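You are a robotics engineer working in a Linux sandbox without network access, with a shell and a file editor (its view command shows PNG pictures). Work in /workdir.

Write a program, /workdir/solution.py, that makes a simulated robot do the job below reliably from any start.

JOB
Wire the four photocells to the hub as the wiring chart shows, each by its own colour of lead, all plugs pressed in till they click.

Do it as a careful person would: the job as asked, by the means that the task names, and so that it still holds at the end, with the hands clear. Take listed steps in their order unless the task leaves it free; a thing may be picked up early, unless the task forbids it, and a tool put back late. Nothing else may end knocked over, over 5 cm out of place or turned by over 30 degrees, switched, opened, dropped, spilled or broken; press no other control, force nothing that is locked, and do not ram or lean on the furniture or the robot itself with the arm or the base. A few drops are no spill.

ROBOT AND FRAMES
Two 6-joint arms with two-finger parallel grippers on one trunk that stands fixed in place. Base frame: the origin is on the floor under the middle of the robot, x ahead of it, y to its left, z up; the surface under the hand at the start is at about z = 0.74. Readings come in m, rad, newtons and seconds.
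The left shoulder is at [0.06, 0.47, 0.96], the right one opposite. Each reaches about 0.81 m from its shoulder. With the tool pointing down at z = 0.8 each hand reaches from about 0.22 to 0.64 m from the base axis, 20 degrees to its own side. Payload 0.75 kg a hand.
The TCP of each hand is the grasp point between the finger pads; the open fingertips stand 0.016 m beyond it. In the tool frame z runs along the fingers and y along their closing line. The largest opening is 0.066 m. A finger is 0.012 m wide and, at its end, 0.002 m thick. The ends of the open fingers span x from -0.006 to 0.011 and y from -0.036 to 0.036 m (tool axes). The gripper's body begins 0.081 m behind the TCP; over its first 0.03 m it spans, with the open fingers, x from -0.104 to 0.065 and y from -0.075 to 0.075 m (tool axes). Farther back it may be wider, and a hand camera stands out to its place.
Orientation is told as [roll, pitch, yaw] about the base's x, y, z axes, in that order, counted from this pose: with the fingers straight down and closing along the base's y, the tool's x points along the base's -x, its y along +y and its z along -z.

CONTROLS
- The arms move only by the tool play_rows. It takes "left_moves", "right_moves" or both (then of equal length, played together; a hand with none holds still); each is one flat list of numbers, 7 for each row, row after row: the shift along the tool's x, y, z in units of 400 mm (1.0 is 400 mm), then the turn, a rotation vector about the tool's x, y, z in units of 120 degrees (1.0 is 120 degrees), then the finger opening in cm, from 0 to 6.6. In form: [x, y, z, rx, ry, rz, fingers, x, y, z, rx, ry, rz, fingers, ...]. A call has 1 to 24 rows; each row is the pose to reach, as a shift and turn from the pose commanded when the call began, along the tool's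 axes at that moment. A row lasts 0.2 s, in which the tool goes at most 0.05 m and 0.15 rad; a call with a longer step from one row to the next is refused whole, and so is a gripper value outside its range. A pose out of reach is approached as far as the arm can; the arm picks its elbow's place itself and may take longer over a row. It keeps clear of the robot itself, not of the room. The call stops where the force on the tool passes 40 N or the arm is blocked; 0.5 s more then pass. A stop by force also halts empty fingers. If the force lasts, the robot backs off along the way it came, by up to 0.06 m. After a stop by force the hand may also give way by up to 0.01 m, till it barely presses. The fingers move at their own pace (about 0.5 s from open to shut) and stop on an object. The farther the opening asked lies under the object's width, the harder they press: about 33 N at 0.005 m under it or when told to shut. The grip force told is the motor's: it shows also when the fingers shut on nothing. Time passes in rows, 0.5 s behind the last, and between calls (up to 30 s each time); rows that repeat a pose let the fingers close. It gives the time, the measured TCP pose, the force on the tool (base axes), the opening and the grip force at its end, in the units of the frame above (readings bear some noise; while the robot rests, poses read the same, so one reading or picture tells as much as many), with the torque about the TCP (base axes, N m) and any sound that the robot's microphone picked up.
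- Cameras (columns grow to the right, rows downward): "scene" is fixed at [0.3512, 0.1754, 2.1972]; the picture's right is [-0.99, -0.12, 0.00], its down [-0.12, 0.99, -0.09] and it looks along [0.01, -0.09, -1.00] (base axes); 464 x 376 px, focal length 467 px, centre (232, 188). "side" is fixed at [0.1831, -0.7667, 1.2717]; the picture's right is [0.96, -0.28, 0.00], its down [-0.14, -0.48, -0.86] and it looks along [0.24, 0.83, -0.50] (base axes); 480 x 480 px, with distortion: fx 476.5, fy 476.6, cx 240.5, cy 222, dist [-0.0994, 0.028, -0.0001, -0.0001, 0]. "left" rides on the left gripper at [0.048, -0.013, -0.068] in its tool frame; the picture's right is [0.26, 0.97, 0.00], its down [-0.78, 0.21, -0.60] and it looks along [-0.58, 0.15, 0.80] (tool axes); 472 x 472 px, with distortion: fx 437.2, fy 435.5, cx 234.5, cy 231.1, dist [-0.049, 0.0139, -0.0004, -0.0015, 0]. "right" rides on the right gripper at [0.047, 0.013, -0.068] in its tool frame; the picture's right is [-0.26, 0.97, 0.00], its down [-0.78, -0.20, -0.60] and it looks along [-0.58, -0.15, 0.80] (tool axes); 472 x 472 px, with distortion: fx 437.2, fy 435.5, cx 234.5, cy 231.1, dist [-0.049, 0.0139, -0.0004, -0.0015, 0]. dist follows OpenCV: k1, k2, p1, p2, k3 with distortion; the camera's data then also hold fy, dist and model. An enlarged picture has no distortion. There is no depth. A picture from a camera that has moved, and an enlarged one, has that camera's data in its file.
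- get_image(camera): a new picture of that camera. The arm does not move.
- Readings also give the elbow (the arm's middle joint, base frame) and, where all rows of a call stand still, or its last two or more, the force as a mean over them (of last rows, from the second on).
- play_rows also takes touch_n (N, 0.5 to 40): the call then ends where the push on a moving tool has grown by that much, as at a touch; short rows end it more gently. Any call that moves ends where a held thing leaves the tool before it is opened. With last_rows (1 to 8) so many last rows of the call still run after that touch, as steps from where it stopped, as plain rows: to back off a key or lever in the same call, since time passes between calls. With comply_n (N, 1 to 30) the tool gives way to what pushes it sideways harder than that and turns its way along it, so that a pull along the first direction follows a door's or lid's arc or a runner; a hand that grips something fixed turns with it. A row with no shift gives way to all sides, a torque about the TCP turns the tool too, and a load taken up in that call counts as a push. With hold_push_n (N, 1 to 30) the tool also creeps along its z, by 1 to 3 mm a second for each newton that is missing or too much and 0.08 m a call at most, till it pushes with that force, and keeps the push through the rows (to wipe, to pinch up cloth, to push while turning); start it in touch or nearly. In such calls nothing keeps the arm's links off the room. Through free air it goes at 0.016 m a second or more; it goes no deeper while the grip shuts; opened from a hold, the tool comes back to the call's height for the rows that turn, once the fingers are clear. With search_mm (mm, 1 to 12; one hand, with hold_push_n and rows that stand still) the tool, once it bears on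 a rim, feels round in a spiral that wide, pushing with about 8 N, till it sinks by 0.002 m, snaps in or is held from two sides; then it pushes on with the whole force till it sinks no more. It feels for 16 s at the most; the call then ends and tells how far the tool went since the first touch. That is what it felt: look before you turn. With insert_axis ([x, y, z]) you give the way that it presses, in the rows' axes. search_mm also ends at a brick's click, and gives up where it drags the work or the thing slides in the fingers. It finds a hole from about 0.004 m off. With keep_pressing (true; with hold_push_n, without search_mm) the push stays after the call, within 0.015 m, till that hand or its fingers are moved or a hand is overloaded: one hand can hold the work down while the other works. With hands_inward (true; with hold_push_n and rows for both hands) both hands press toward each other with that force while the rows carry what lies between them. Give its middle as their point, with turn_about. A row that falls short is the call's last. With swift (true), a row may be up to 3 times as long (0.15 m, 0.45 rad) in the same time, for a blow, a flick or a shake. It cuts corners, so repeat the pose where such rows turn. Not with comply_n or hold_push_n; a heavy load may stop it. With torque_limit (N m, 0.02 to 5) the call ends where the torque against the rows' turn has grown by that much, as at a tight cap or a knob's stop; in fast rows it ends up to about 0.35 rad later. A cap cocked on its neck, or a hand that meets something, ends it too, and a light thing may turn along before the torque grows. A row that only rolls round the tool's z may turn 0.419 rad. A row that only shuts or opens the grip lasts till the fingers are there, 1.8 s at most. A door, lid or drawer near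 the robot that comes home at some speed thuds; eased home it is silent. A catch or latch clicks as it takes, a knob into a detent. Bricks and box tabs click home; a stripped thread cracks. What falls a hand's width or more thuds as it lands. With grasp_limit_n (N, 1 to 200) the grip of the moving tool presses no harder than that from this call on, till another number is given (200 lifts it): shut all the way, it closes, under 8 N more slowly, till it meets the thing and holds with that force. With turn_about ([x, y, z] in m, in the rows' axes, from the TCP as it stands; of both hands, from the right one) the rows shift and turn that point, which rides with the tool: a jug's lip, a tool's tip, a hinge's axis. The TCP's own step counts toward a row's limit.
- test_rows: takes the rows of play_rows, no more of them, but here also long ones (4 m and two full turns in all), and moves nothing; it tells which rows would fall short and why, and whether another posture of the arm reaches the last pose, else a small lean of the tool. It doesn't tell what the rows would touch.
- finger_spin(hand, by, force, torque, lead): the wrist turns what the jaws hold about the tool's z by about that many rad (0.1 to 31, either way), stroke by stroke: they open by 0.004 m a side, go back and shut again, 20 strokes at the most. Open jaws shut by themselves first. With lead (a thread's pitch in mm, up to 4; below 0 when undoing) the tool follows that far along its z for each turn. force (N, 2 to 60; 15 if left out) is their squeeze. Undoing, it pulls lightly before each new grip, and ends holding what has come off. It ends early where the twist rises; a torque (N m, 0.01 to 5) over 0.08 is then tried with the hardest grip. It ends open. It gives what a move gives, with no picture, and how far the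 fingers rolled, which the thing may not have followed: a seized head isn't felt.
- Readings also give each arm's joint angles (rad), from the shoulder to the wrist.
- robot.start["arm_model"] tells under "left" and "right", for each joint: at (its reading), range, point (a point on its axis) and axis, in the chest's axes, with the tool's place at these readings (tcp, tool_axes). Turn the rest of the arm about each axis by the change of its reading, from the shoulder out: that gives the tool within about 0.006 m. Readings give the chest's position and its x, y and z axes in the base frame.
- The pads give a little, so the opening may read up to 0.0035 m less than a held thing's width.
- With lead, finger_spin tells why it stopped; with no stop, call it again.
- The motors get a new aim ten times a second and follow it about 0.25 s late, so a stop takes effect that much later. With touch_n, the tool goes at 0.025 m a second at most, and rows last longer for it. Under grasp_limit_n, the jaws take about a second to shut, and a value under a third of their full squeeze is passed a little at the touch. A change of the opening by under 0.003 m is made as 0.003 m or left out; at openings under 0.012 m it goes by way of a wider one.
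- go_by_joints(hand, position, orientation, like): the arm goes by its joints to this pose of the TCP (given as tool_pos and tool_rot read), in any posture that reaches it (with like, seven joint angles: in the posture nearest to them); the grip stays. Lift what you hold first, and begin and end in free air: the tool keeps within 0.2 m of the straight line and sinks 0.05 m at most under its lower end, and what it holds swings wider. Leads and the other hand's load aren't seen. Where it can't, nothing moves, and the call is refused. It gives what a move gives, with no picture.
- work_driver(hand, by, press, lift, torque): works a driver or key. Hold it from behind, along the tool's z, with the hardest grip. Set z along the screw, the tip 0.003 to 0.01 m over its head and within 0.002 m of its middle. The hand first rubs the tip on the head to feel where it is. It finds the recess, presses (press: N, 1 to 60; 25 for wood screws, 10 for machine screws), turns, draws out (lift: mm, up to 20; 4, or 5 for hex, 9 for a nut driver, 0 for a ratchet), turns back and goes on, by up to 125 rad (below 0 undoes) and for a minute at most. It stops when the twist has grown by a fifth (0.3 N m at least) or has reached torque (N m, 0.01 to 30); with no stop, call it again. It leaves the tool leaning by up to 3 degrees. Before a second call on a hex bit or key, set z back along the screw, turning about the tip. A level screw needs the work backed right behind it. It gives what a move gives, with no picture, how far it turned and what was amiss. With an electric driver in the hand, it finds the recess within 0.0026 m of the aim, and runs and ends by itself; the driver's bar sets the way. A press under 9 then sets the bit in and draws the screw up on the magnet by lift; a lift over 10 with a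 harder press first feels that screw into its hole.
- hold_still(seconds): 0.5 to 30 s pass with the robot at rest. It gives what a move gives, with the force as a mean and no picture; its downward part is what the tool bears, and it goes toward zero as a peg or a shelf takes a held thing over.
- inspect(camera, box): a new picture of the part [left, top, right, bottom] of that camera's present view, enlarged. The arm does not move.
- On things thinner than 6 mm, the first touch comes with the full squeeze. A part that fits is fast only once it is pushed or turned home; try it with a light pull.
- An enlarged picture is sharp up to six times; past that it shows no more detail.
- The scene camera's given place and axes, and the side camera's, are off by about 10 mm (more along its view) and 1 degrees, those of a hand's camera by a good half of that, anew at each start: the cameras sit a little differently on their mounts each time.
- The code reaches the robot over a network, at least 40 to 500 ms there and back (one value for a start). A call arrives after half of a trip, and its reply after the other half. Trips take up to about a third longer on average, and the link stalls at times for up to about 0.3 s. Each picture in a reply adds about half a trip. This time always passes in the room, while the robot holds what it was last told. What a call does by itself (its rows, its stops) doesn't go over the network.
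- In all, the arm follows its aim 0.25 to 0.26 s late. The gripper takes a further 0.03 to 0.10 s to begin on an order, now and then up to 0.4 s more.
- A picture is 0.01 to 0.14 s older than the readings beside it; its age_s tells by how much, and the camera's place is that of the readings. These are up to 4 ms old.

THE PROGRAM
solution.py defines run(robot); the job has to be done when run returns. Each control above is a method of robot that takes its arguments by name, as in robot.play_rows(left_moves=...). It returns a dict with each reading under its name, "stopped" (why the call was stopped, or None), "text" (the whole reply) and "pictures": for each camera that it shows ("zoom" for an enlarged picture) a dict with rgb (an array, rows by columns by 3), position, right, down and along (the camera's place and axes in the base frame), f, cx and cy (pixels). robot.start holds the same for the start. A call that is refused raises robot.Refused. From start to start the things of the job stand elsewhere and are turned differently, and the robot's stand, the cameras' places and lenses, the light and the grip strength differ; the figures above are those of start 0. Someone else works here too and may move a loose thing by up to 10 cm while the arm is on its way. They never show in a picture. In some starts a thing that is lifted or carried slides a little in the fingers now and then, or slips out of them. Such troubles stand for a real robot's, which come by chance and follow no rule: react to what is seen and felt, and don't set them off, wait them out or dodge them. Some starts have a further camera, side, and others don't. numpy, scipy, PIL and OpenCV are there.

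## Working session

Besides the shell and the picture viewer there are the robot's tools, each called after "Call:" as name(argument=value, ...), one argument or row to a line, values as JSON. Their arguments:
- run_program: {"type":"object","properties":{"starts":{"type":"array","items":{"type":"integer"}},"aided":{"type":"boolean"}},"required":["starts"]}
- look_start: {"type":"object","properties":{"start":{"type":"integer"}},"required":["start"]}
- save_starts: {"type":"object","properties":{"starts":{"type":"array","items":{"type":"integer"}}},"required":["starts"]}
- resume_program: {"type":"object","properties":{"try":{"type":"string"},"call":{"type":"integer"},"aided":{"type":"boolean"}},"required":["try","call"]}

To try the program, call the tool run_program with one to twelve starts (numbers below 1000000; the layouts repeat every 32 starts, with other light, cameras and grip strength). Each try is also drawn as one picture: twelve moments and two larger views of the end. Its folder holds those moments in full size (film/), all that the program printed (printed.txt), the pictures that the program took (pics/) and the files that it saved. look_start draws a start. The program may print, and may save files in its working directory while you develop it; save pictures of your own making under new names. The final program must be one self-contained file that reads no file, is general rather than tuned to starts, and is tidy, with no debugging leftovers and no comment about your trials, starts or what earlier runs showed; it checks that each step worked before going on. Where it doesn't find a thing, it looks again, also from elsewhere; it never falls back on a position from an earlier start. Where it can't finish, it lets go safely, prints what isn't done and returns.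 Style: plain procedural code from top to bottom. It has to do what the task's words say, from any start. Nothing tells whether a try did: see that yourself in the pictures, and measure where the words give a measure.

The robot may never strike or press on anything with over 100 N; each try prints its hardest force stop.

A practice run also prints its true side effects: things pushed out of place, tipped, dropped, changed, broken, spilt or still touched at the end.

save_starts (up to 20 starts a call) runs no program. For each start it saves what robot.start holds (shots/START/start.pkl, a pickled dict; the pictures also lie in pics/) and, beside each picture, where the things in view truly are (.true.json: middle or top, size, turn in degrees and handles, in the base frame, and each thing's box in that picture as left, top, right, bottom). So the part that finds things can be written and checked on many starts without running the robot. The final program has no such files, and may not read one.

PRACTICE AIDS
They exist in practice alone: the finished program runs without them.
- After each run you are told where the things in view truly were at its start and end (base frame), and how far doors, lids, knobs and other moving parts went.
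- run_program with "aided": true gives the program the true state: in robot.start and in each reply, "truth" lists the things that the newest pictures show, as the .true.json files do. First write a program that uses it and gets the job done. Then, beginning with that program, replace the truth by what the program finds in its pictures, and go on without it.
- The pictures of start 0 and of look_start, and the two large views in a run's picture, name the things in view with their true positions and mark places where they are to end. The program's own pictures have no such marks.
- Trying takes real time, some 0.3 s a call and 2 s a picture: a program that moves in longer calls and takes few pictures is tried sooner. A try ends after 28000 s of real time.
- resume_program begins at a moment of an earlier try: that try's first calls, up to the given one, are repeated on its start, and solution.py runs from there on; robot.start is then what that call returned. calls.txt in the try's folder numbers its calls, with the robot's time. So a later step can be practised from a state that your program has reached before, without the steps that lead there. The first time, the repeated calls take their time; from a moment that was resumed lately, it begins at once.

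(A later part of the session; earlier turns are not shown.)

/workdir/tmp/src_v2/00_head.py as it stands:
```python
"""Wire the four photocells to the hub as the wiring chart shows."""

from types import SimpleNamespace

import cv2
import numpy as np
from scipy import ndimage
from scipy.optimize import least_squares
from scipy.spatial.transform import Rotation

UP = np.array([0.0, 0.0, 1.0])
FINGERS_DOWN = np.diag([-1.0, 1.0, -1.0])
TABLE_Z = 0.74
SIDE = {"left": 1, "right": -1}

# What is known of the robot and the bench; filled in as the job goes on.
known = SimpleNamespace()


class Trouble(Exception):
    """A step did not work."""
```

```bash
cd /workdir && ls && wc -l src/*.py && cat build.sh && cat exp/e13.py && cat exp/dbg.py
```

```text
at.py
build.sh
dev.py
exp
lg.py
mont.py
mp.py
pics
pr.py
runs
shots
solution.py
src
start0
sub.py
tmp
tr.sh
   23 src/00_head.py
   66 src/10_geometry.py
  202 src/20_arm.py
  168 src/30_pictures.py
   36 src/40_fingers.py
   28 src/45_cameras.py
  103 src/50_rig.py
   47 src/52_chart.py
  200 src/55_plugs.py
  106 src/60_survey.py
  136 src/65_room.py
  228 src/70_steps.py
   94 src/75_plugging.py
  107 src/80_job.py
 1544 total
#!/bin/sh
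# ./build.sh            -> final solution.py from src/ (lines ending in #D are dropped)
# ./build.sh exp/x.py   -> src/ + debugging helpers + experiment
cd /workdir
if [ $# -eq 0 ]; then cat src/*.py | grep -v '#D$' > solution.py; else cat src/*.py exp/dbg.py "$@" > solution.py; fi
python -c "import ast;ast.parse(open('solution.py').read())"; wc -l solution.py
def run(robot):
    try:
        begin(robot); survey(); show_calibration(); wiring=read_chart(); log(wiring); save_state('state0.pkl')
        for colour in ('red','green','blue','yellow'):
            wire(colour,*wiring[colour]); shot(colour); save_state(f'state_{colour}.pkl')
        log('ALL DONE')
    except Exception as e:
        import traceback; traceback.print_exc(file=OUT); print('FAILED',repr(e))
    finally:
        dump()


# ======== development helpers (not part of the final program)
import pickle, time, os
np.set_printoptions(precision=4, suppress=True, linewidth=200)
LOG = []
def truth(name, r=None):
    return [t for t in (r or known.last).get('truth', []) if t['name'] == name]
def true_plugs(c, r=None):
    out = []
    for t in truth(c + ' plug', r):
        yaw, tilt = np.radians([t.get('yaw', 0), t.get('tilt', 0)])
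        out.append((np.array(t['centre']), t.get('yaw'), t.get('tilt')))
    return out
def say(h, tag=''):
    r = known.last; T = tool(h)
    print(tag, r['time_s'], T[:3, 3], 'z', T[:3, 2].round(3), 'F', r[h + '_ft_force'], 'w', r[h + '_width'], r[h + '_grip_force'], r['stopped'] or '')
def extra(r=None):
    r = r or known.last
    log('   ', {k: v for k, v in r.items() if k not in ('text', 'truth', 'pictures', 'time_s', 'stopped') and not k.startswith(('left_', 'right_', 'chest')) and 'joints allow' not in k})
def snap(cam, box=None, tag=''):
    r = known.robot.inspect(camera=cam, box=[int(b) for b in box]) if box is not None else known.robot.get_image(camera=cam)
    p = r['pictures']['zoom' if box is not None else cam]
    LOG.append(dict(cam=cam, tag=tag, pic=p, truth=r.get('truth'), tool={h: tool(h) for h in SIDE}, width={h: width(h) for h in SIDE}))
    return r
def around(cam, X, size, tag=''):
    c = known.cams[cam]; d = np.array(X) - c['position']; z = d @ c['along']
    u = c['cx'] + c['f'] * (d @ c['right']) / z; v = c['cy'] + c['f'] * (d @ c['down']) / z
    H, W = c['rgb'].shape[:2]
    u = np.clip(u, size / 2, W - size / 2); v = np.clip(v, size / 2, H - size / 2)
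    return snap(cam, [u - size / 2, v - size / 2, u + size / 2, v + size / 2], tag)
def dump():
    pickle.dump(LOG, open('log.pkl', 'wb'))
    save_state()
def save_state(name='state.pkl'):
    pickle.dump({k: v for k, v in vars(known).items() if k not in ('robot',)}, open(name, 'wb'))
def show_calibration():
    log('rig', known.rig[:3, 3], turn_of(known.rig[:3, :3])[2], 'rms', calibrate(), 'sightings', len(known.sightings))
    for h in SIDE: log(h, np.degrees(known.offsets[h]).round(2), known.mount[h][:3, 3])
def resume(robot, path):
    vars(known).update(pickle.load(open(path, 'rb')))
    known.robot = robot
    rest()
OUT = open('trace.txt', 'w')
def log(*a):
    print(round(known.last['time_s']), *[np.round(x, 3) if isinstance(x, float) else x for x in a], file=OUT, flush=True)

TAG = ['']
_take = take
def take(camera, box=None):
    p = _take(camera, box)
    LOG.append(dict(cam=camera, tag=TAG[0], pic=dict(p, rgb=cv2.imencode('.png', p['rgb'])[1]), t=known.last['time_s'], tool={h: tool(h) for h in SIDE},
                    width={h: width(h) for h in SIDE}, held=dict(getattr(known, 'held', {})), seated=dict(known.seated)))
    return p
def snap(cam, tag=''):
    TAG[0]=tag; take(cam); TAG[0]=''
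def look(h,place,tag):
    u=np.clip(project(dict(known.lens[h],pose=tool(h)@known.mount[h]),place+0.006*UP),80,390)
    TAG[0]='look '+tag; take(h,[*(u-80),*(u+80)]); TAG[0]=''
def shot(tag,span=0.45):
    TAG[0]='shot '+tag; scene_view(apply(known.rig,[0.05,0,0]),span); TAG[0]=''

STEPS = []
_log = log
def log(*a):
    _log(*a)
    if a and a[0] in ('STEP', 'plug in', 'MARK'):
        STEPS.append(pickle.loads(pickle.dumps({k: v for k, v in vars(known).items() if k not in ('robot', 'lens', 'scene', 'last', 'sightings')} | dict(t=known.last['time_s']))))
        pickle.dump(STEPS, open('steps.pkl', 'wb'))
def resume_step(robot, run):
    """state0.pkl plus the last step's state before the moment resumed"""
    vars(known).update(pickle.load(open(f'/workdir/runs/{run}/state0.pkl', 'rb')))
    known.robot = robot; r = robot.hold_still(seconds=0.5)
    vars(known).update([s for s in pickle.load(open(f'/workdir/runs/{run}/steps.pkl', 'rb')) if s['t'] <= r['time_s']][-1])
    keep(r); save_state('state0.pkl')
```

```bash
cd /workdir && cat src/00_head.py src/10_geometry.py src/20_arm.py
```

```text
"""Wire the four photocells to the hub as the wiring chart shows."""

from collections import Counter
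from types import SimpleNamespace

import cv2
import numpy as np
from scipy import ndimage
from scipy.optimize import least_squares
from scipy.spatial.transform import Rotation

UP = np.array([0.0, 0.0, 1.0])
FINGERS_DOWN = np.diag([-1.0, 1.0, -1.0])
TABLE_Z = 0.74
SIDE = {"left": 1, "right": -1}
COLOURS = ("red", "green", "blue", "yellow")

# What is known of the robot and the bench; filled in as the job goes on.
known = SimpleNamespace()


class Trouble(Exception):
    """A step did not work."""


# ---------------------------------------------------------------- geometry

def unit(v):
    v = np.asarray(v, float)
    return v / (np.linalg.norm(v, axis=-1, keepdims=True) + 1e-12)


def turn(vector):
    return Rotation.from_rotvec(vector).as_matrix()


def turn_of(R):
    return Rotation.from_matrix(R).as_rotvec()


def pose(R=np.eye(3), p=(0, 0, 0)):
    T = np.eye(4)
    T[:3, :3], T[:3, 3] = R, p
    return T


def inverse(T):
    return pose(T[:3, :3].T, -T[:3, :3].T @ T[:3, 3])


def apply(T, points):
    return np.asarray(points, float) @ T[:3, :3].T + T[:3, 3]


def shifted(T, by):
    return pose(T[:3, :3], T[:3, 3] + by)


def nudged(T, step):
    """T after a shift (step[:3]) and a turn (step[3:]) in its own axes."""
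    return T @ pose(turn(step[3:]), step[:3])


def frame_along(z, p=(0, 0, 0)):
    """Some frame at p with the given z axis."""
    z = unit(z)
    x = unit(np.cross(np.eye(3)[np.argmin(np.abs(z))], z))
    return pose(np.column_stack([x, np.cross(z, x), z]), p)


def swing(a, b):
    """The smallest rotation that takes direction a to direction b."""
    axis = np.cross(unit(a), unit(b))
    return turn(unit(axis) * np.arctan2(np.linalg.norm(axis), unit(a) @ unit(b)))


def angle_between(a, b):
    return np.arccos(np.clip(unit(a) @ unit(b), -1, 1))


def aim(heading, dip):
    """Tool axes: fingers toward heading, dipping below level, camera underneath."""
    z = np.array([np.cos(heading) * np.cos(dip), np.sin(heading) * np.cos(dip), -np.sin(dip)])
    y = np.array([-np.sin(heading), np.cos(heading), 0])
    return np.column_stack([np.cross(y, z), y, z])


def grid(*axes):
    return np.stack(np.meshgrid(*axes, indexing="ij"), -1).reshape(-1, len(axes))


# ---------------------------------------------------------------- the arms

UPPER_ARM, FOREARM, HAND, ELBOW_BEND = 0.30585, 0.30, 0.1997, 0.19595
JOINTS_LOW = np.array([-3.0, -1.75, 0.45, -2.85, 0.3, -2.85])
JOINTS_HIGH = np.array([3.0, 1.17, 3.0, 2.85, 2.1, 2.85])
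DEAD_BAND = np.radians([0.25, 0.52, 0.38, 0.1, 0.05, 0.15])
STIFFNESS = np.array([44, 225, 200, 42, 40, 7.0])  # N m for each rad that a joint is held off its aim


def about_z(a):
    c, s = np.cos(a), np.sin(a)
    return np.array([[c, -s, 0], [s, c, 0], [0, 0, 1]])


def about_y(a):
    c, s = np.cos(a), np.sin(a)
    return np.array([[c, 0, s], [0, 1, 0], [-s, 0, c]])


def other(hand):
    return "right" if hand == "left" else "left"


def shoulder(hand):
    return np.array([0.06, 0.47 * SIDE[hand], 0.96])


def tool_at(hand, q):
    s = -SIDE[hand]
    upper = about_z(s * q[0]) @ about_y(q[1] + ELBOW_BEND)
    fore = about_z(s * q[0]) @ about_y(q[1] + q[2])
    R = fore @ about_z(s * q[3]) @ about_y(q[4]) @ about_z(s * q[5])
    return pose(R, shoulder(hand) + UPPER_ARM * upper[:, 2] + FOREARM * fore[:, 2] + HAND * R[:, 2])


def joints_for(hand, T):
    """Joint angles for a tool pose, elbow up; the arm is stretched where the pose is too far."""
    s, wrist = -SIDE[hand], T[:3, 3] - HAND * T[:3, 2] - shoulder(hand)
    heading = np.arctan2(wrist[1], wrist[0])
    bend = np.arccos(np.clip((wrist @ wrist - UPPER_ARM ** 2 - FOREARM ** 2) / (2 * UPPER_ARM * FOREARM), -1, 1))
    lean = (np.arctan2(np.hypot(*wrist[:2]), wrist[2])
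            - np.arctan2(FOREARM * np.sin(bend), UPPER_ARM + FOREARM * np.cos(bend)))
    M = (about_z(heading) @ about_y(lean + bend)).T @ T[:3, :3]
    return np.array([s * heading, lean - ELBOW_BEND, bend + ELBOW_BEND, s * np.arctan2(M[1, 2], M[0, 2]),
                     np.arccos(np.clip(M[2, 2], -1, 1)), s * np.arctan2(M[2, 1], -M[2, 0])])


def read_tool(hand):
    R = Rotation.from_euler("xyz", known.last[hand + "_tool_rot"]).as_matrix() @ FINGERS_DOWN
    return pose(R, known.last[hand + "_tool_pos"])


def read_joints(hand):
    return np.delete(np.array(known.last[hand + "_joint angles"], float), 2)


def corrected(hand, T, q, offsets):
    """The true pose of a tool that reads T at joint readings q."""
    return tool_at(hand, q + offsets) @ inverse(tool_at(hand, q)) @ T


def tool(hand):
    return corrected(hand, read_tool(hand), read_joints(hand), known.offsets[hand])


def width(hand):
    return known.last[hand + "_width"]


def keep(reply):
    known.last = reply
    known.sounds.update(sound for sound in ("snap", "pop") if sound in str(reply.get("heard")))
    if reply.get("heard") or reply.get("stopped"): log("HEARD", reply.get("heard"), "STOP", reply.get("stopped"))  #D
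    return reply


def rest(seconds=0.5):
    return keep(known.robot.hold_still(seconds=seconds))


def play(steps, **options):
    """Play poses that are given, for each hand, in its present tool frame."""
    moves = {hand + "_moves": [float(v) for D in rows for v in (
        *D[:3, 3] / 0.4, *turn_of(D[:3, :3]) / np.radians(120), 100 * known.opening[hand])]
        for hand, rows in steps.items()}
    return keep(known.robot.play_rows(**moves, **options))


def past_friction(hand, line):
    """Joint angles to ask for along a line: a joint that turns back must first cross its dead band."""
    start, wound, asked = known.wound[hand], known.wound[hand], [line[0]]
    for q, change in zip(line[1:], np.diff(line, axis=0)):
        wound = np.clip(wound + 4 * change, -DEAD_BAND, DEAD_BAND)
        asked.append(q + wound - start)
    known.wound[hand] = wound
    return asked


def longest_step(path):
    """The longest step of a path in metres, with turns counted by a lever of 0.3 m."""
    return max(max(np.linalg.norm(B[:3, 3] - A[:3, 3]), np.linalg.norm(turn_of(A[:3, :3].T @ B[:3, :3])) * 0.3)
               for A, B in zip(path, path[1:]))


def slopes_of(hand, q, point=(0, 0, 0)):
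    """How a point of the tool moves with each joint (3 by 6)."""
    at = apply(tool_at(hand, q), point)
    return np.column_stack([(apply(tool_at(hand, q + 1e-5 * e), point) - at) / 1e-5 for e in np.eye(6)])


def joint_line(hand, first, last, shares):
    """Joint angles at shares of the way from first to last, with the TCP going straight."""
    ends = [tool_at(hand, q)[:3, 3] for q in (first, last)]
    line = first + np.outer(shares, last - first)
    for q, goal in zip(line, ends[0] + np.outer(shares, ends[1] - ends[0])):
        for _ in range(4):
            slopes, miss = slopes_of(hand, q)[:, :3], goal - tool_at(hand, q)[:3, 3]
            q[:3] += np.linalg.solve(slopes.T @ slopes + 0.003 * np.eye(3), slopes.T @ miss)
    return line


def glide(goals, step=0.036, ramp=1):
    """Take one hand or both straight to true poses, speeding up and slowing down over ramp rows."""
    ends = {hand: (joints_for(hand, read_tool(hand)), joints_for(hand, T) - known.offsets[hand])
            for hand, T in goals.items()}
    count = ramp
    while True:
        shares = np.r_[0, np.cumsum(np.convolve(np.ones(count) / count, np.ones(ramp) / ramp))]
        lines = {hand: joint_line(hand, *ends[hand], shares) for hand in ends}
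        longest = max(longest_step([tool_at(hand, q) for q in line]) for hand, line in lines.items())
        if longest <= step:
            break
        count = int(count * longest / step) + 1
        if count > 300:
            raise Trouble("no way for the arm")
    paths = {hand: [tool_at(hand, q) for q in past_friction(hand, line)] for hand, line in lines.items()}
    for first in range(0, len(shares) - 1, 24):
        stopped = play({hand: [inverse(path[first]) @ T for T in path[first + 1:first + 25]]
                        for hand, path in paths.items()})["stopped"]
        if stopped:
            raise Trouble(stopped)


def move(hand, T, step=0.036):
    glide({hand: T}, step)


def carry(hand, T):
    """Move a hand from which a lead hangs; ramps as long as one swing of it leave it hanging still."""
    glide({hand: T}, ramp=6)


def move_by(hand, shift, step=0.036):
    move(hand, shifted(tool(hand), shift), step)


def settle(hand, T, within=0.0012, tries=4):
    """Correct the hand's place till it lies at T; the joints' friction holds it off."""
    for _ in range(tries):
        if np.linalg.norm(T[:3, 3] - tool(hand)[:3, 3]) < within:
            break
        move(hand, T, 0.025)
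    if np.linalg.norm(T[:3, 3] - tool(hand)[:3, 3]) > 0.008:
        raise Trouble(f"the {hand} hand does not get to its place")


def strain(hand, T):
    """How far a pose lies outside the joints' easy range (below 0: inside), in rad."""
    q = joints_for(hand, T)
    return np.max([JOINTS_LOW - q, q - JOINTS_HIGH])


def set_fingers(hand, opening):
    known.opening[hand] = opening
    play({hand: [pose()]})


def bear_on(hand, point, forces, done):
    """Push a point of the tool straight down (below 0: pull it up) with one force after the other till done(force).

    The joints are springs, so each is asked past its place by its share of the load; a plain move
    of the tool would push sideways as well. The wrist rocks a little, which keeps a pin from jamming.
    """
    start = asked = joints_for(hand, read_tool(hand))
    per_newton = -slopes_of(hand, start, point)[2] / STIFFNESS
    rocking = np.outer([1, 1, -1, -1, 1, 1, -1, -1, 0], [0, 0, 0, 0, 0, 0.03])

    def ask(line):
        stopped = play({hand: [inverse(tool_at(hand, asked)) @ tool_at(hand, q) for q in line]})["stopped"]
        if stopped:
            raise Trouble(stopped)
        return line[-1]

    for force in forces:
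        loaded = start + force * per_newton
        asked = ask([*np.linspace(asked, loaded, 3)[1:], *(loaded + rocking)])
        if done(force):
            break
    ask(np.linspace(asked, joints_for(hand, read_tool(hand)), 6)[1:])
    known.wound[hand] = np.zeros(6)
```

```bash
cd /workdir && cat src/30_pictures.py src/40_fingers.py src/45_cameras.py src/50_rig.py src/52_chart.py
```

```text
# ---------------------------------------------------------------- pictures

def as_view(picture, balance=1.0):
    """A picture as a white-balanced pinhole view."""
    rgb, f = picture["rgb"], picture["f"]
    centre = np.array([picture["cx"], picture["cy"]]) - 0.5
    if picture.get("dist") is not None:
        lens = np.array([[f, 0, centre[0]], [0, picture.get("fy", f), centre[1]], [0, 0, 1]])
        ideal = np.array([[f, 0, centre[0]], [0, f, centre[1]], [0, 0, 1]])
        maps = cv2.initUndistortRectifyMap(lens, np.array(picture["dist"], float), None, ideal,
                                           rgb.shape[1::-1], cv2.CV_32FC1)
        rgb = cv2.remap(rgb, *maps, cv2.INTER_CUBIC, borderMode=cv2.BORDER_REPLICATE)
    axes = np.column_stack([picture["right"], picture["down"], picture["along"]])
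    return {"rgb": (rgb * balance).astype(np.float32), "f": f, "centre": centre,
            "pose": pose(turn(turn_of(axes)), picture["position"])}


def grey_balance(rgb):
    """Channel gains that make the dull, mid-bright parts of a picture grey."""
    pixels = rgb.reshape(-1, 3)[::7] + 1.0
    top = pixels.max(1)
    dull = pixels[(top > 60) & (top < 245) & (pixels.min(1) > 0.62 * top)]
    if len(dull) < 100:
        return np.ones(3)
    return 1 / np.median(dull / dull.mean(1, keepdims=True), axis=0)


def project(view, points):
    local = apply(inverse(view["pose"]), points)
    return view["centre"] + view["f"] * local[..., :2] / np.maximum(local[..., 2:], 1e-3)


def rays(view, pixels):
    flat = (np.asarray(pixels, float) - view["centre"]) / view["f"]
    return unit(np.concatenate([flat, np.ones_like(flat[..., :1])], -1)) @ view["pose"][:3, :3].T


def on_level(view, pixels, z):
    eye, d = view["pose"][:3, 3], rays(view, pixels)
    return eye + d * (z - eye[2]) / np.minimum(d[..., 2:], -1e-3)


def in_view(view, pixels, margin=2):
    size = np.array(view["rgb"].shape[1::-1])
    inside = np.all((pixels >= margin) & (pixels <= size - 1 - margin), axis=-1)
    return inside & ~nearest(view["hidden"], pixels) if "hidden" in view else inside


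def nearest(image, pixels):
    at = np.clip(pixels + 0.5, 0, np.array(image.shape[1::-1]) - 1).astype(int)
    return image[at[..., 1], at[..., 0]]


def sample(image, pixels):
    """Bilinear values of a one-channel image at pixels (..., 2)."""
    return ndimage.map_coordinates(image, [pixels[..., 1], pixels[..., 0]], order=1, mode="nearest")


def channel(view, name):
    """How light, dark or strongly of one colour each pixel is."""
    if name not in view:
        r, g, b = cv2.split(cv2.GaussianBlur(view["rgb"], (0, 0), 0.8))
        view.update(zip("rgb", 16 * np.sqrt(np.maximum([r, g, b], 0) + 4)))
        view["light"] = (r + g + b) / 3
        view["dark"] = -view["light"]
        view["top"] = np.maximum(r, np.maximum(g, b))
        view["red"] = r - g - np.abs(g - b)
        view["green"] = g - np.maximum(r, b)
        view["blue"] = np.minimum(b - r, 2.5 * (b - g))
        view["yellow"] = np.minimum(r, g) - b - 0.5 * np.abs(r - g)
        for colour in COLOURS:
            view[colour + " tint"] = 200 * view[colour] / (view["top"] + 25)
    return view[name]


def colour_mask(view, colour):
    return channel(view, colour) > 0.24 * (channel(view, "top") + 25)


# An outline is (points, tangents, channels): points on edges of a model, where
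# the named channel is higher on the side to which tangent x line of sight points
# ("any" takes any change across the edge).

def segment(a, b, count, name):
    t = (np.arange(count)[:, None] + 0.5) / count
    a, b = np.asarray(a, float), np.asarray(b, float)
    return a + t * (b - a), np.tile(unit(b - a), (count, 1)), np.full(count, name, "U12")


def arc(centre, radius, angles, name, sense=1):
    ring = np.column_stack([np.cos(angles), np.sin(angles), 0 * angles])
    return centre + radius * ring, sense * np.cross(UP, ring), np.full(len(angles), name, "U12")


def joined(parts):
    return tuple(np.concatenate(column) for column in zip(*parts))


def edge_pixels(view, T, points, tangents):
    """Pixels of outline points and the normals that point to the higher side."""
    pixels = project(view, apply(T, points))
    along = unit(project(view, apply(T, points + 1e-4 * tangents)) - pixels)
    return pixels, np.column_stack([along[:, 1], -along[:, 0]])


def find_edges(view, pixels, normals, names, reach):
    """Offset along each normal to the best rising edge within reach, and its strength."""
    steps = np.arange(-reach - 2, reach + 2.1, 0.5)
    lines = pixels[:, None] + steps[:, None] * normals[:, None]
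    rise = np.zeros(lines.shape[:2])
    for name in set(names):
        slopes = [2 * ndimage.gaussian_filter1d(sample(channel(view, part), lines[names == name]), 2.0, order=1,
                                                mode="nearest") for part in ("rgb" if name == "any" else [name])]
        rise[names == name] = np.sqrt(np.mean(np.square(slopes), axis=0)) if name == "any" else slopes[0]
    rise, steps = rise[:, 3:-3], steps[4:-4]
    before, middle, after = rise[:, :-2], rise[:, 1:-1], rise[:, 2:]
    peaks = np.where((middle >= before) & (middle > after), middle, 0)
    best = np.arange(len(pixels)), np.argmax(peaks * np.exp(-0.7 * (steps / reach) ** 2), axis=1)
    bend = np.minimum(before[best] - 2 * middle[best] + after[best], -1e-6)
    fine = np.clip(0.25 * (before[best] - after[best]) / bend, -0.5, 0.5)
    return steps[best[1]] + fine, peaks[best]


def fit_outline(view, outline_at, T, slack, reaches, prior=None):
    """Move the pose T till its outline lies on the picture's edges.

    slack is how far each of the six freedoms is expected to lie from prior.
    Returns the pose and the share of the outline in view that found its edge.
    """
    prior = T if prior is None else prior
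    slack, share = np.asarray(slack, float), 0.0
    for reach in reaches:
        points, tangents, names = outline_at(T)
        pixels, normals = edge_pixels(view, T, points, tangents)
        seen = in_view(view, pixels, 3)
        if seen.sum() < 12:
            return T, 0.0
        points, pixels, normals, names = points[seen], pixels[seen], normals[seen], names[seen]
        offsets, strength = find_edges(view, pixels, normals, names, reach)
        trust = np.clip((strength - 0.7) / 2.5, 0, 1)
        slopes = np.column_stack([
            ((project(view, apply(nudged(T, 1e-5 * e), points)) - pixels) * normals).sum(1) / 1e-5
            for e in np.eye(6)])
        away = inverse(prior) @ T
        away = np.r_[away[:3, 3], turn_of(away[:3, :3])]
        step = np.zeros(6)
        for scale in np.geomspace(reach, max(0.6, reach / 5), 6):
            weighted = slopes.T * trust / (1 + ((offsets - slopes @ step) / scale) ** 2) ** 2
            step = np.linalg.solve(weighted @ slopes + np.diag(slack ** -2.0),
                                   weighted @ offsets - away / slack ** 2)
        T = nudged(T, step)
        share = np.mean(trust * (np.abs(offsets - slopes @ step) < 1.5))
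    return T, share


def best_shift(view, outline, T, shifts, gap, full=40):
    """Of the shifts of pose T, the one with most contrast across the outline, and that contrast."""
    points, tangents, names = outline
    _, normals = edge_pixels(view, T, points, tangents)
    pixels = project(view, apply(T, points) + shifts[:, None])
    score = np.zeros(len(shifts))
    for name in set(names):
        at, across, image = pixels[:, names == name], gap * normals[names == name], channel(view, name)
        rise = nearest(image, at + across) - nearest(image, at - across)
        score += (np.tanh(rise / full) * in_view(view, at)).sum(1)
    return shifted(T, shifts[np.argmax(score)]), score.max() / len(points)


# ---------------------------------------------------------------- the fingers

def finger_outline(opening):
    """Edges of both fingertips in the tool frame, as the hand's camera sees them."""
    parts = []
    for s in (1, -1):
        near, far = np.array([0.008, s * opening / 2, 0.016]), np.array([-0.002, s * opening / 2, 0.016])
        outer = near + [0, s * 0.0016, 0]
        for a, b, count in [(outer + 0.03 * np.array([0.2, s * 0.446, -1]), outer, 12),
                            (near - [0.001, 0, 0], far + [0.001, 0, 0], 8),
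                            (far, far + 0.035 * np.array([-0.351, s * 0.097, -1]), 12)]:
            parts.append(segment(*((a, b) if s > 0 else (b, a)), count, "dark"))
    return joined(parts)


def fit_mount(views, nominal, opening):
    """The camera's pose in the tool frame, from pictures of the open fingers, and the fit's share."""
    view = dict(f=views[0]["f"], centre=views[0]["centre"], pose=nominal,
                rgb=np.mean([v["rgb"] for v in views], axis=0))
    outline, span = finger_outline(opening), np.arange(-0.018, 0.0181, 0.0015)
    T, _ = best_shift(view, outline, pose(), grid(span, span, span), 6)
    T, share = fit_outline(view, lambda _: outline, T, [0.02] * 3 + [0.012] * 3, (10, 6, 4, 3))
    return inverse(T) @ nominal, share


def hide_fingers(view, tool, opening):
    """Mark the pixels that the fingers cover."""
    hidden = np.zeros(view["rgb"].shape[:2], np.uint8)
    for s in (1, -1):
        corners = np.array([[0.008, 0, 0.016], [-0.002, 0, 0.016], [0.008, 0.0016, 0.016], [0.019, 0.003, -0.034],
                            [-0.0196, 0.0048, -0.034], [0.018, 0.024, -0.034], [-0.02, 0.06, -0.034]])
        pixels = project(view, apply(tool, (corners + [0, opening / 2, 0]) * [1, s, 1]))
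        cv2.fillConvexPoly(hidden, cv2.convexHull(np.clip(pixels, -2e4, 2e4).astype(np.int32)), 1)
    view["hidden"] = cv2.dilate(hidden, np.ones((7, 7), np.uint8)) > 0


# ---------------------------------------------------------------- taking pictures

def take(camera, box=None):
    if box is None:
        return known.robot.get_image(camera=camera)["pictures"][camera]
    return known.robot.inspect(camera=camera, box=[int(round(b)) for b in box])["pictures"]["zoom"]


def hand_view(hand):
    view = as_view(take(hand), known.balance[hand])
    view["pose"] = tool(hand) @ known.mount[hand]
    hide_fingers(view, tool(hand), width(hand))
    return view


def scene_view(around=None, span=None):
    """The scene camera's view; with around, enlarged so that it spans that many metres there."""
    box = None
    if around is not None:
        whole, size = known.scene, np.array(known.scene["rgb"].shape[1::-1])
        half = min(0.5 * span * whole["f"] / np.linalg.norm(around - whole["pose"][:3, 3]), size.min() / 2)
        middle = np.clip(project(whole, around), half, size - half)
        box = [*(middle - half), *(middle + half)]
    view = as_view(take("scene", box), known.balance["scene"])
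    view["pose"] = known.scene_error @ view["pose"]
    return view


# ---------------------------------------------------------------- the rig

# The rig's frame: on its plate under the middle of the row of ports, x toward the photocells.
PLATE_Z = TABLE_Z + 0.008
PORTS = np.array([[0, (2.5 - k) * 0.038, 0.038] for k in range(6)])
CELLS = np.array([[0.112, (1.5 - k) * 0.074, 0.074] for k in range(4)])
CELL_NAMES = ("LANE", "WIDE", "PUSHER", "OUTFEED")
PORT_NAMES = tuple(f"port {k + 1}" for k in range(6))
SOCKETS = dict(zip(CELL_NAMES + PORT_NAMES, (*CELLS, *PORTS)))
HOLE_RADIUS = 0.00316


def socket_place(name):
    return apply(known.rig, SOCKETS[name])


def rig_outline(eye, with_holes=True):
    """Edges of labels, photocells, hub and socket holes, as seen from eye (in the rig's frame)."""
    parts = []
    for x, y, top in CELLS:
        label = [[0.0662, y - 0.0339, 0], [0.0861, y - 0.0339, 0], [0.0861, y + 0.0339, 0], [0.0662, y + 0.0339, 0]]
        parts += [segment(label[k], label[(k + 1) % 4], 5 if k % 2 else 3, "yellow") for k in range(4)]
        spot = [[0.111, y + 0.011, 0], [0.1013, y + 0.011, 0], [0.1013, y - 0.011, 0], [0.111, y - 0.011, 0]]
        parts += [segment(a, b, 2, "red") for a, b in zip(spot, spot[1:])]
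        across = unit(np.cross(UP, [x, y, 0] - eye))
        for s in (1, -1):
            for radius, low, high, name in [(0.00767, top - 0.009, top - 0.002, "dark"), (0.0087, 0.016, 0.026, "red")]:
                foot = [x, y, 0] + s * radius * across
                parts.append(segment(*[foot + high * UP, foot + low * UP][::s], 2, name))
    if with_holes:
        parts += [arc(socket, HOLE_RADIUS, np.arange(10) * np.pi / 5, "dark") for socket in SOCKETS.values()]
    parts.append(segment([0.0144, -0.12, 0.0263], [0.0144, 0.12, 0.0263], 8, "dark"))
    for s in (1, -1):
        z = 0 if s * eye[1] > 0.1245 else 0.0263
        parts.append(segment(*[[0.012, s * 0.1245, z], [-0.03, s * 0.1245, z]][::s], 4, "dark"))
    return joined(parts)


def rig_outline_for(view, with_holes=True):
    return lambda T: rig_outline(apply(inverse(T), view["pose"][:3, 3]), with_holes)


def rig_from_above(view, guess, reach):
    """The rig's pose within reach of a guess in a view from far above, and the fit's share."""
    pixel = np.linalg.norm(guess[:3, 3] - view["pose"][:3, 3]) / view["f"]
    span, best = np.arange(-reach, reach, 3 * pixel), (None, -1)
    for yaw in np.arange(-0.15, 0.16, 0.03):
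        T = guess @ pose(about_z(yaw))
        found = best_shift(view, rig_outline_for(view, False)(T), T, grid(span, span, [0]), 2.5)
        best = max(best, found, key=lambda f: f[1])
    return fit_outline(view, rig_outline_for(view), best[0], [0.01, 0.01, 0.003, 0.003, 0.003, 0.05], (4, 3, 2))


def rig_from_near(view, guess, wide):
    """The rig's pose in a hand's view, and the fit's share; wide searches far around the guess."""
    span, slack, fits = np.arange(-0.048, 0.049, 0.004), [0.02] * 3 + [0.06] * 3, []
    for yaw in (-0.09, -0.045, 0, 0.045, 0.09) if wide else (0,):
        T = guess @ pose(about_z(yaw))
        if wide:
            T, _ = best_shift(view, rig_outline_for(view, False)(T), T, grid(span, span, span[6:19:3]), 6)
        T, _ = fit_outline(view, rig_outline_for(view, False), T, slack, (12, 10, 8, 6))
        fits.append(fit_outline(view, rig_outline_for(view), T, slack, (5, 4, 3)))
    return max(fits, key=lambda f: f[1])


def note_sighting(hand, view, T):
    """Keep where the rig's edges lie in a hand's view, for calibrate."""
    points, tangents, names = rig_outline_for(view)(T)
    pixels, normals = edge_pixels(view, T, points, tangents)
    offsets, strength = find_edges(view, pixels, normals, names, 3)
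    good = in_view(view, pixels, 5) & (strength > 2.5) & (np.abs(offsets) < 2)
    known.sightings.append(dict(hand=hand, tool=read_tool(hand), joints=read_joints(hand), f=view["f"],
                                centre=view["centre"], points=points[good], normals=normals[good],
                                pixels=(pixels + offsets[:, None] * normals)[good]))


def calibrate():
    """Fit the rig's place, the joints' zero errors and the cameras' mounts to all sightings."""
    spread = np.r_[0.05, 0.05, 0.001, 0.1,
                   np.tile([0.02, 0.01, 0.01, 0.05, 0.05, 0.05] + [0.0007] * 3 + [0.005] * 3, 2)]

    def unpack(x):
        x = x * spread
        arms = dict(zip(SIDE, x[4:].reshape(2, 12)))
        return (nudged(known.rig_guess, [*x[:3], 0, 0, x[3]]), {hand: arms[hand][:6] for hand in SIDE},
                {hand: nudged(known.finger_mount[hand], arms[hand][6:]) for hand in SIDE})

    def misfit(x):
        rig, offsets, mounts = unpack(x)
        errors = [x]
        for seen in known.sightings:
            hand = seen["hand"]
            camera = corrected(hand, seen["tool"], seen["joints"], offsets[hand]) @ mounts[hand]
            pixels = project(dict(seen, pose=camera), apply(rig, seen["points"]))
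            errors.append(((pixels - seen["pixels"]) * seen["normals"]).sum(1) / 6)
        return np.concatenate(errors)

    fit = least_squares(misfit, known.calibration)
    known.calibration = fit.x
    known.rig, known.offsets, known.mount = unpack(fit.x)
    return 6 * np.sqrt(np.mean(fit.fun[len(spread):] ** 2))


# ---------------------------------------------------------------- the chart

# The chart's frame: in the middle of its lower edge, x up the sheet, z out of it.
CHART_LEAN = about_y(np.radians(-60))
CHART_BOX = ([0, -0.21, -0.2], [0.306, 0.21, 0])
DRAWN_CELLS = np.array([[0.228, (1.5 - k) * 0.105, 0] for k in range(4)])
DRAWN_PORTS = np.array([[0.084, (2.5 - k) * 0.0534, 0] for k in range(6)])


def chart_outline():
    """Edges of the circles that stand for photocells and ports, and of the bar that stands for the hub."""
    angles = (np.arange(8) + 0.5) * np.pi / 4
    bar = [[0.0435, -0.1705, 0], [0.098, -0.1705, 0], [0.098, 0.1705, 0], [0.0435, 0.1705, 0]]
    return joined([arc(centre, 0.0115, angles, "red") for centre in DRAWN_CELLS]
                  + [arc(centre, 0.009, angles, "light") for centre in DRAWN_PORTS]
                  + [segment(bar[k], bar[(k + 1) % 4], 12 if k % 2 else 4, "dark") for k in range(4)])


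def find_chart(view):
    """The pose of the chart, which stands behind the rig, and the fit's share."""
    outline, foot = chart_outline(), apply(known.rig, [0.22, 0, TABLE_Z - PLATE_Z])
    shifts = grid(np.arange(-0.12, 0.13, 0.008), np.arange(-0.26, 0.261, 0.006), [0])
    T, _ = max((best_shift(view, outline, pose(about_z(yaw) @ CHART_LEAN, foot), shifts, 4)
                for yaw in np.arange(-0.3, 0.31, 0.05)), key=lambda found: found[1])
    return fit_outline(view, lambda _: outline, T, [0.01] * 3 + [0.03] * 3, (8, 6, 4, 3))


def drawn_colours(view, chart):
    """For each socket whose place on the chart is in view, the colour of the line that ends there, or None."""
    stub, colours = grid(np.linspace(-0.004, 0.004, 5), [-0.0015, 0, 0.0015], [0]), {}
    for name, place in zip(SOCKETS, np.r_[DRAWN_CELLS - [0.02, 0, 0], DRAWN_PORTS + [0.022, 0, 0]]):
        pixels = project(view, apply(chart, place + stub))
        if in_view(view, pixels, 4).all():
            tints = [np.median(sample(channel(view, colour + " tint"), pixels)) for colour in COLOURS]
            colours[name] = COLOURS[np.argmax(tints)] if max(tints) > 35 else None
    return colours


def wiring_from(colours):
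    """For each colour its photocell and port, or None if what was read makes no whole wiring."""
    ends = {colour: [[name for name in names if colours.get(name) == colour] for names in (CELL_NAMES, PORT_NAMES)]
            for colour in COLOURS}
    if all(len(cells) == len(ports) == 1 for cells, ports in ends.values()):
        return {colour: (cells[0], ports[0]) for colour, (cells, ports) in ends.items()}
    return None
```

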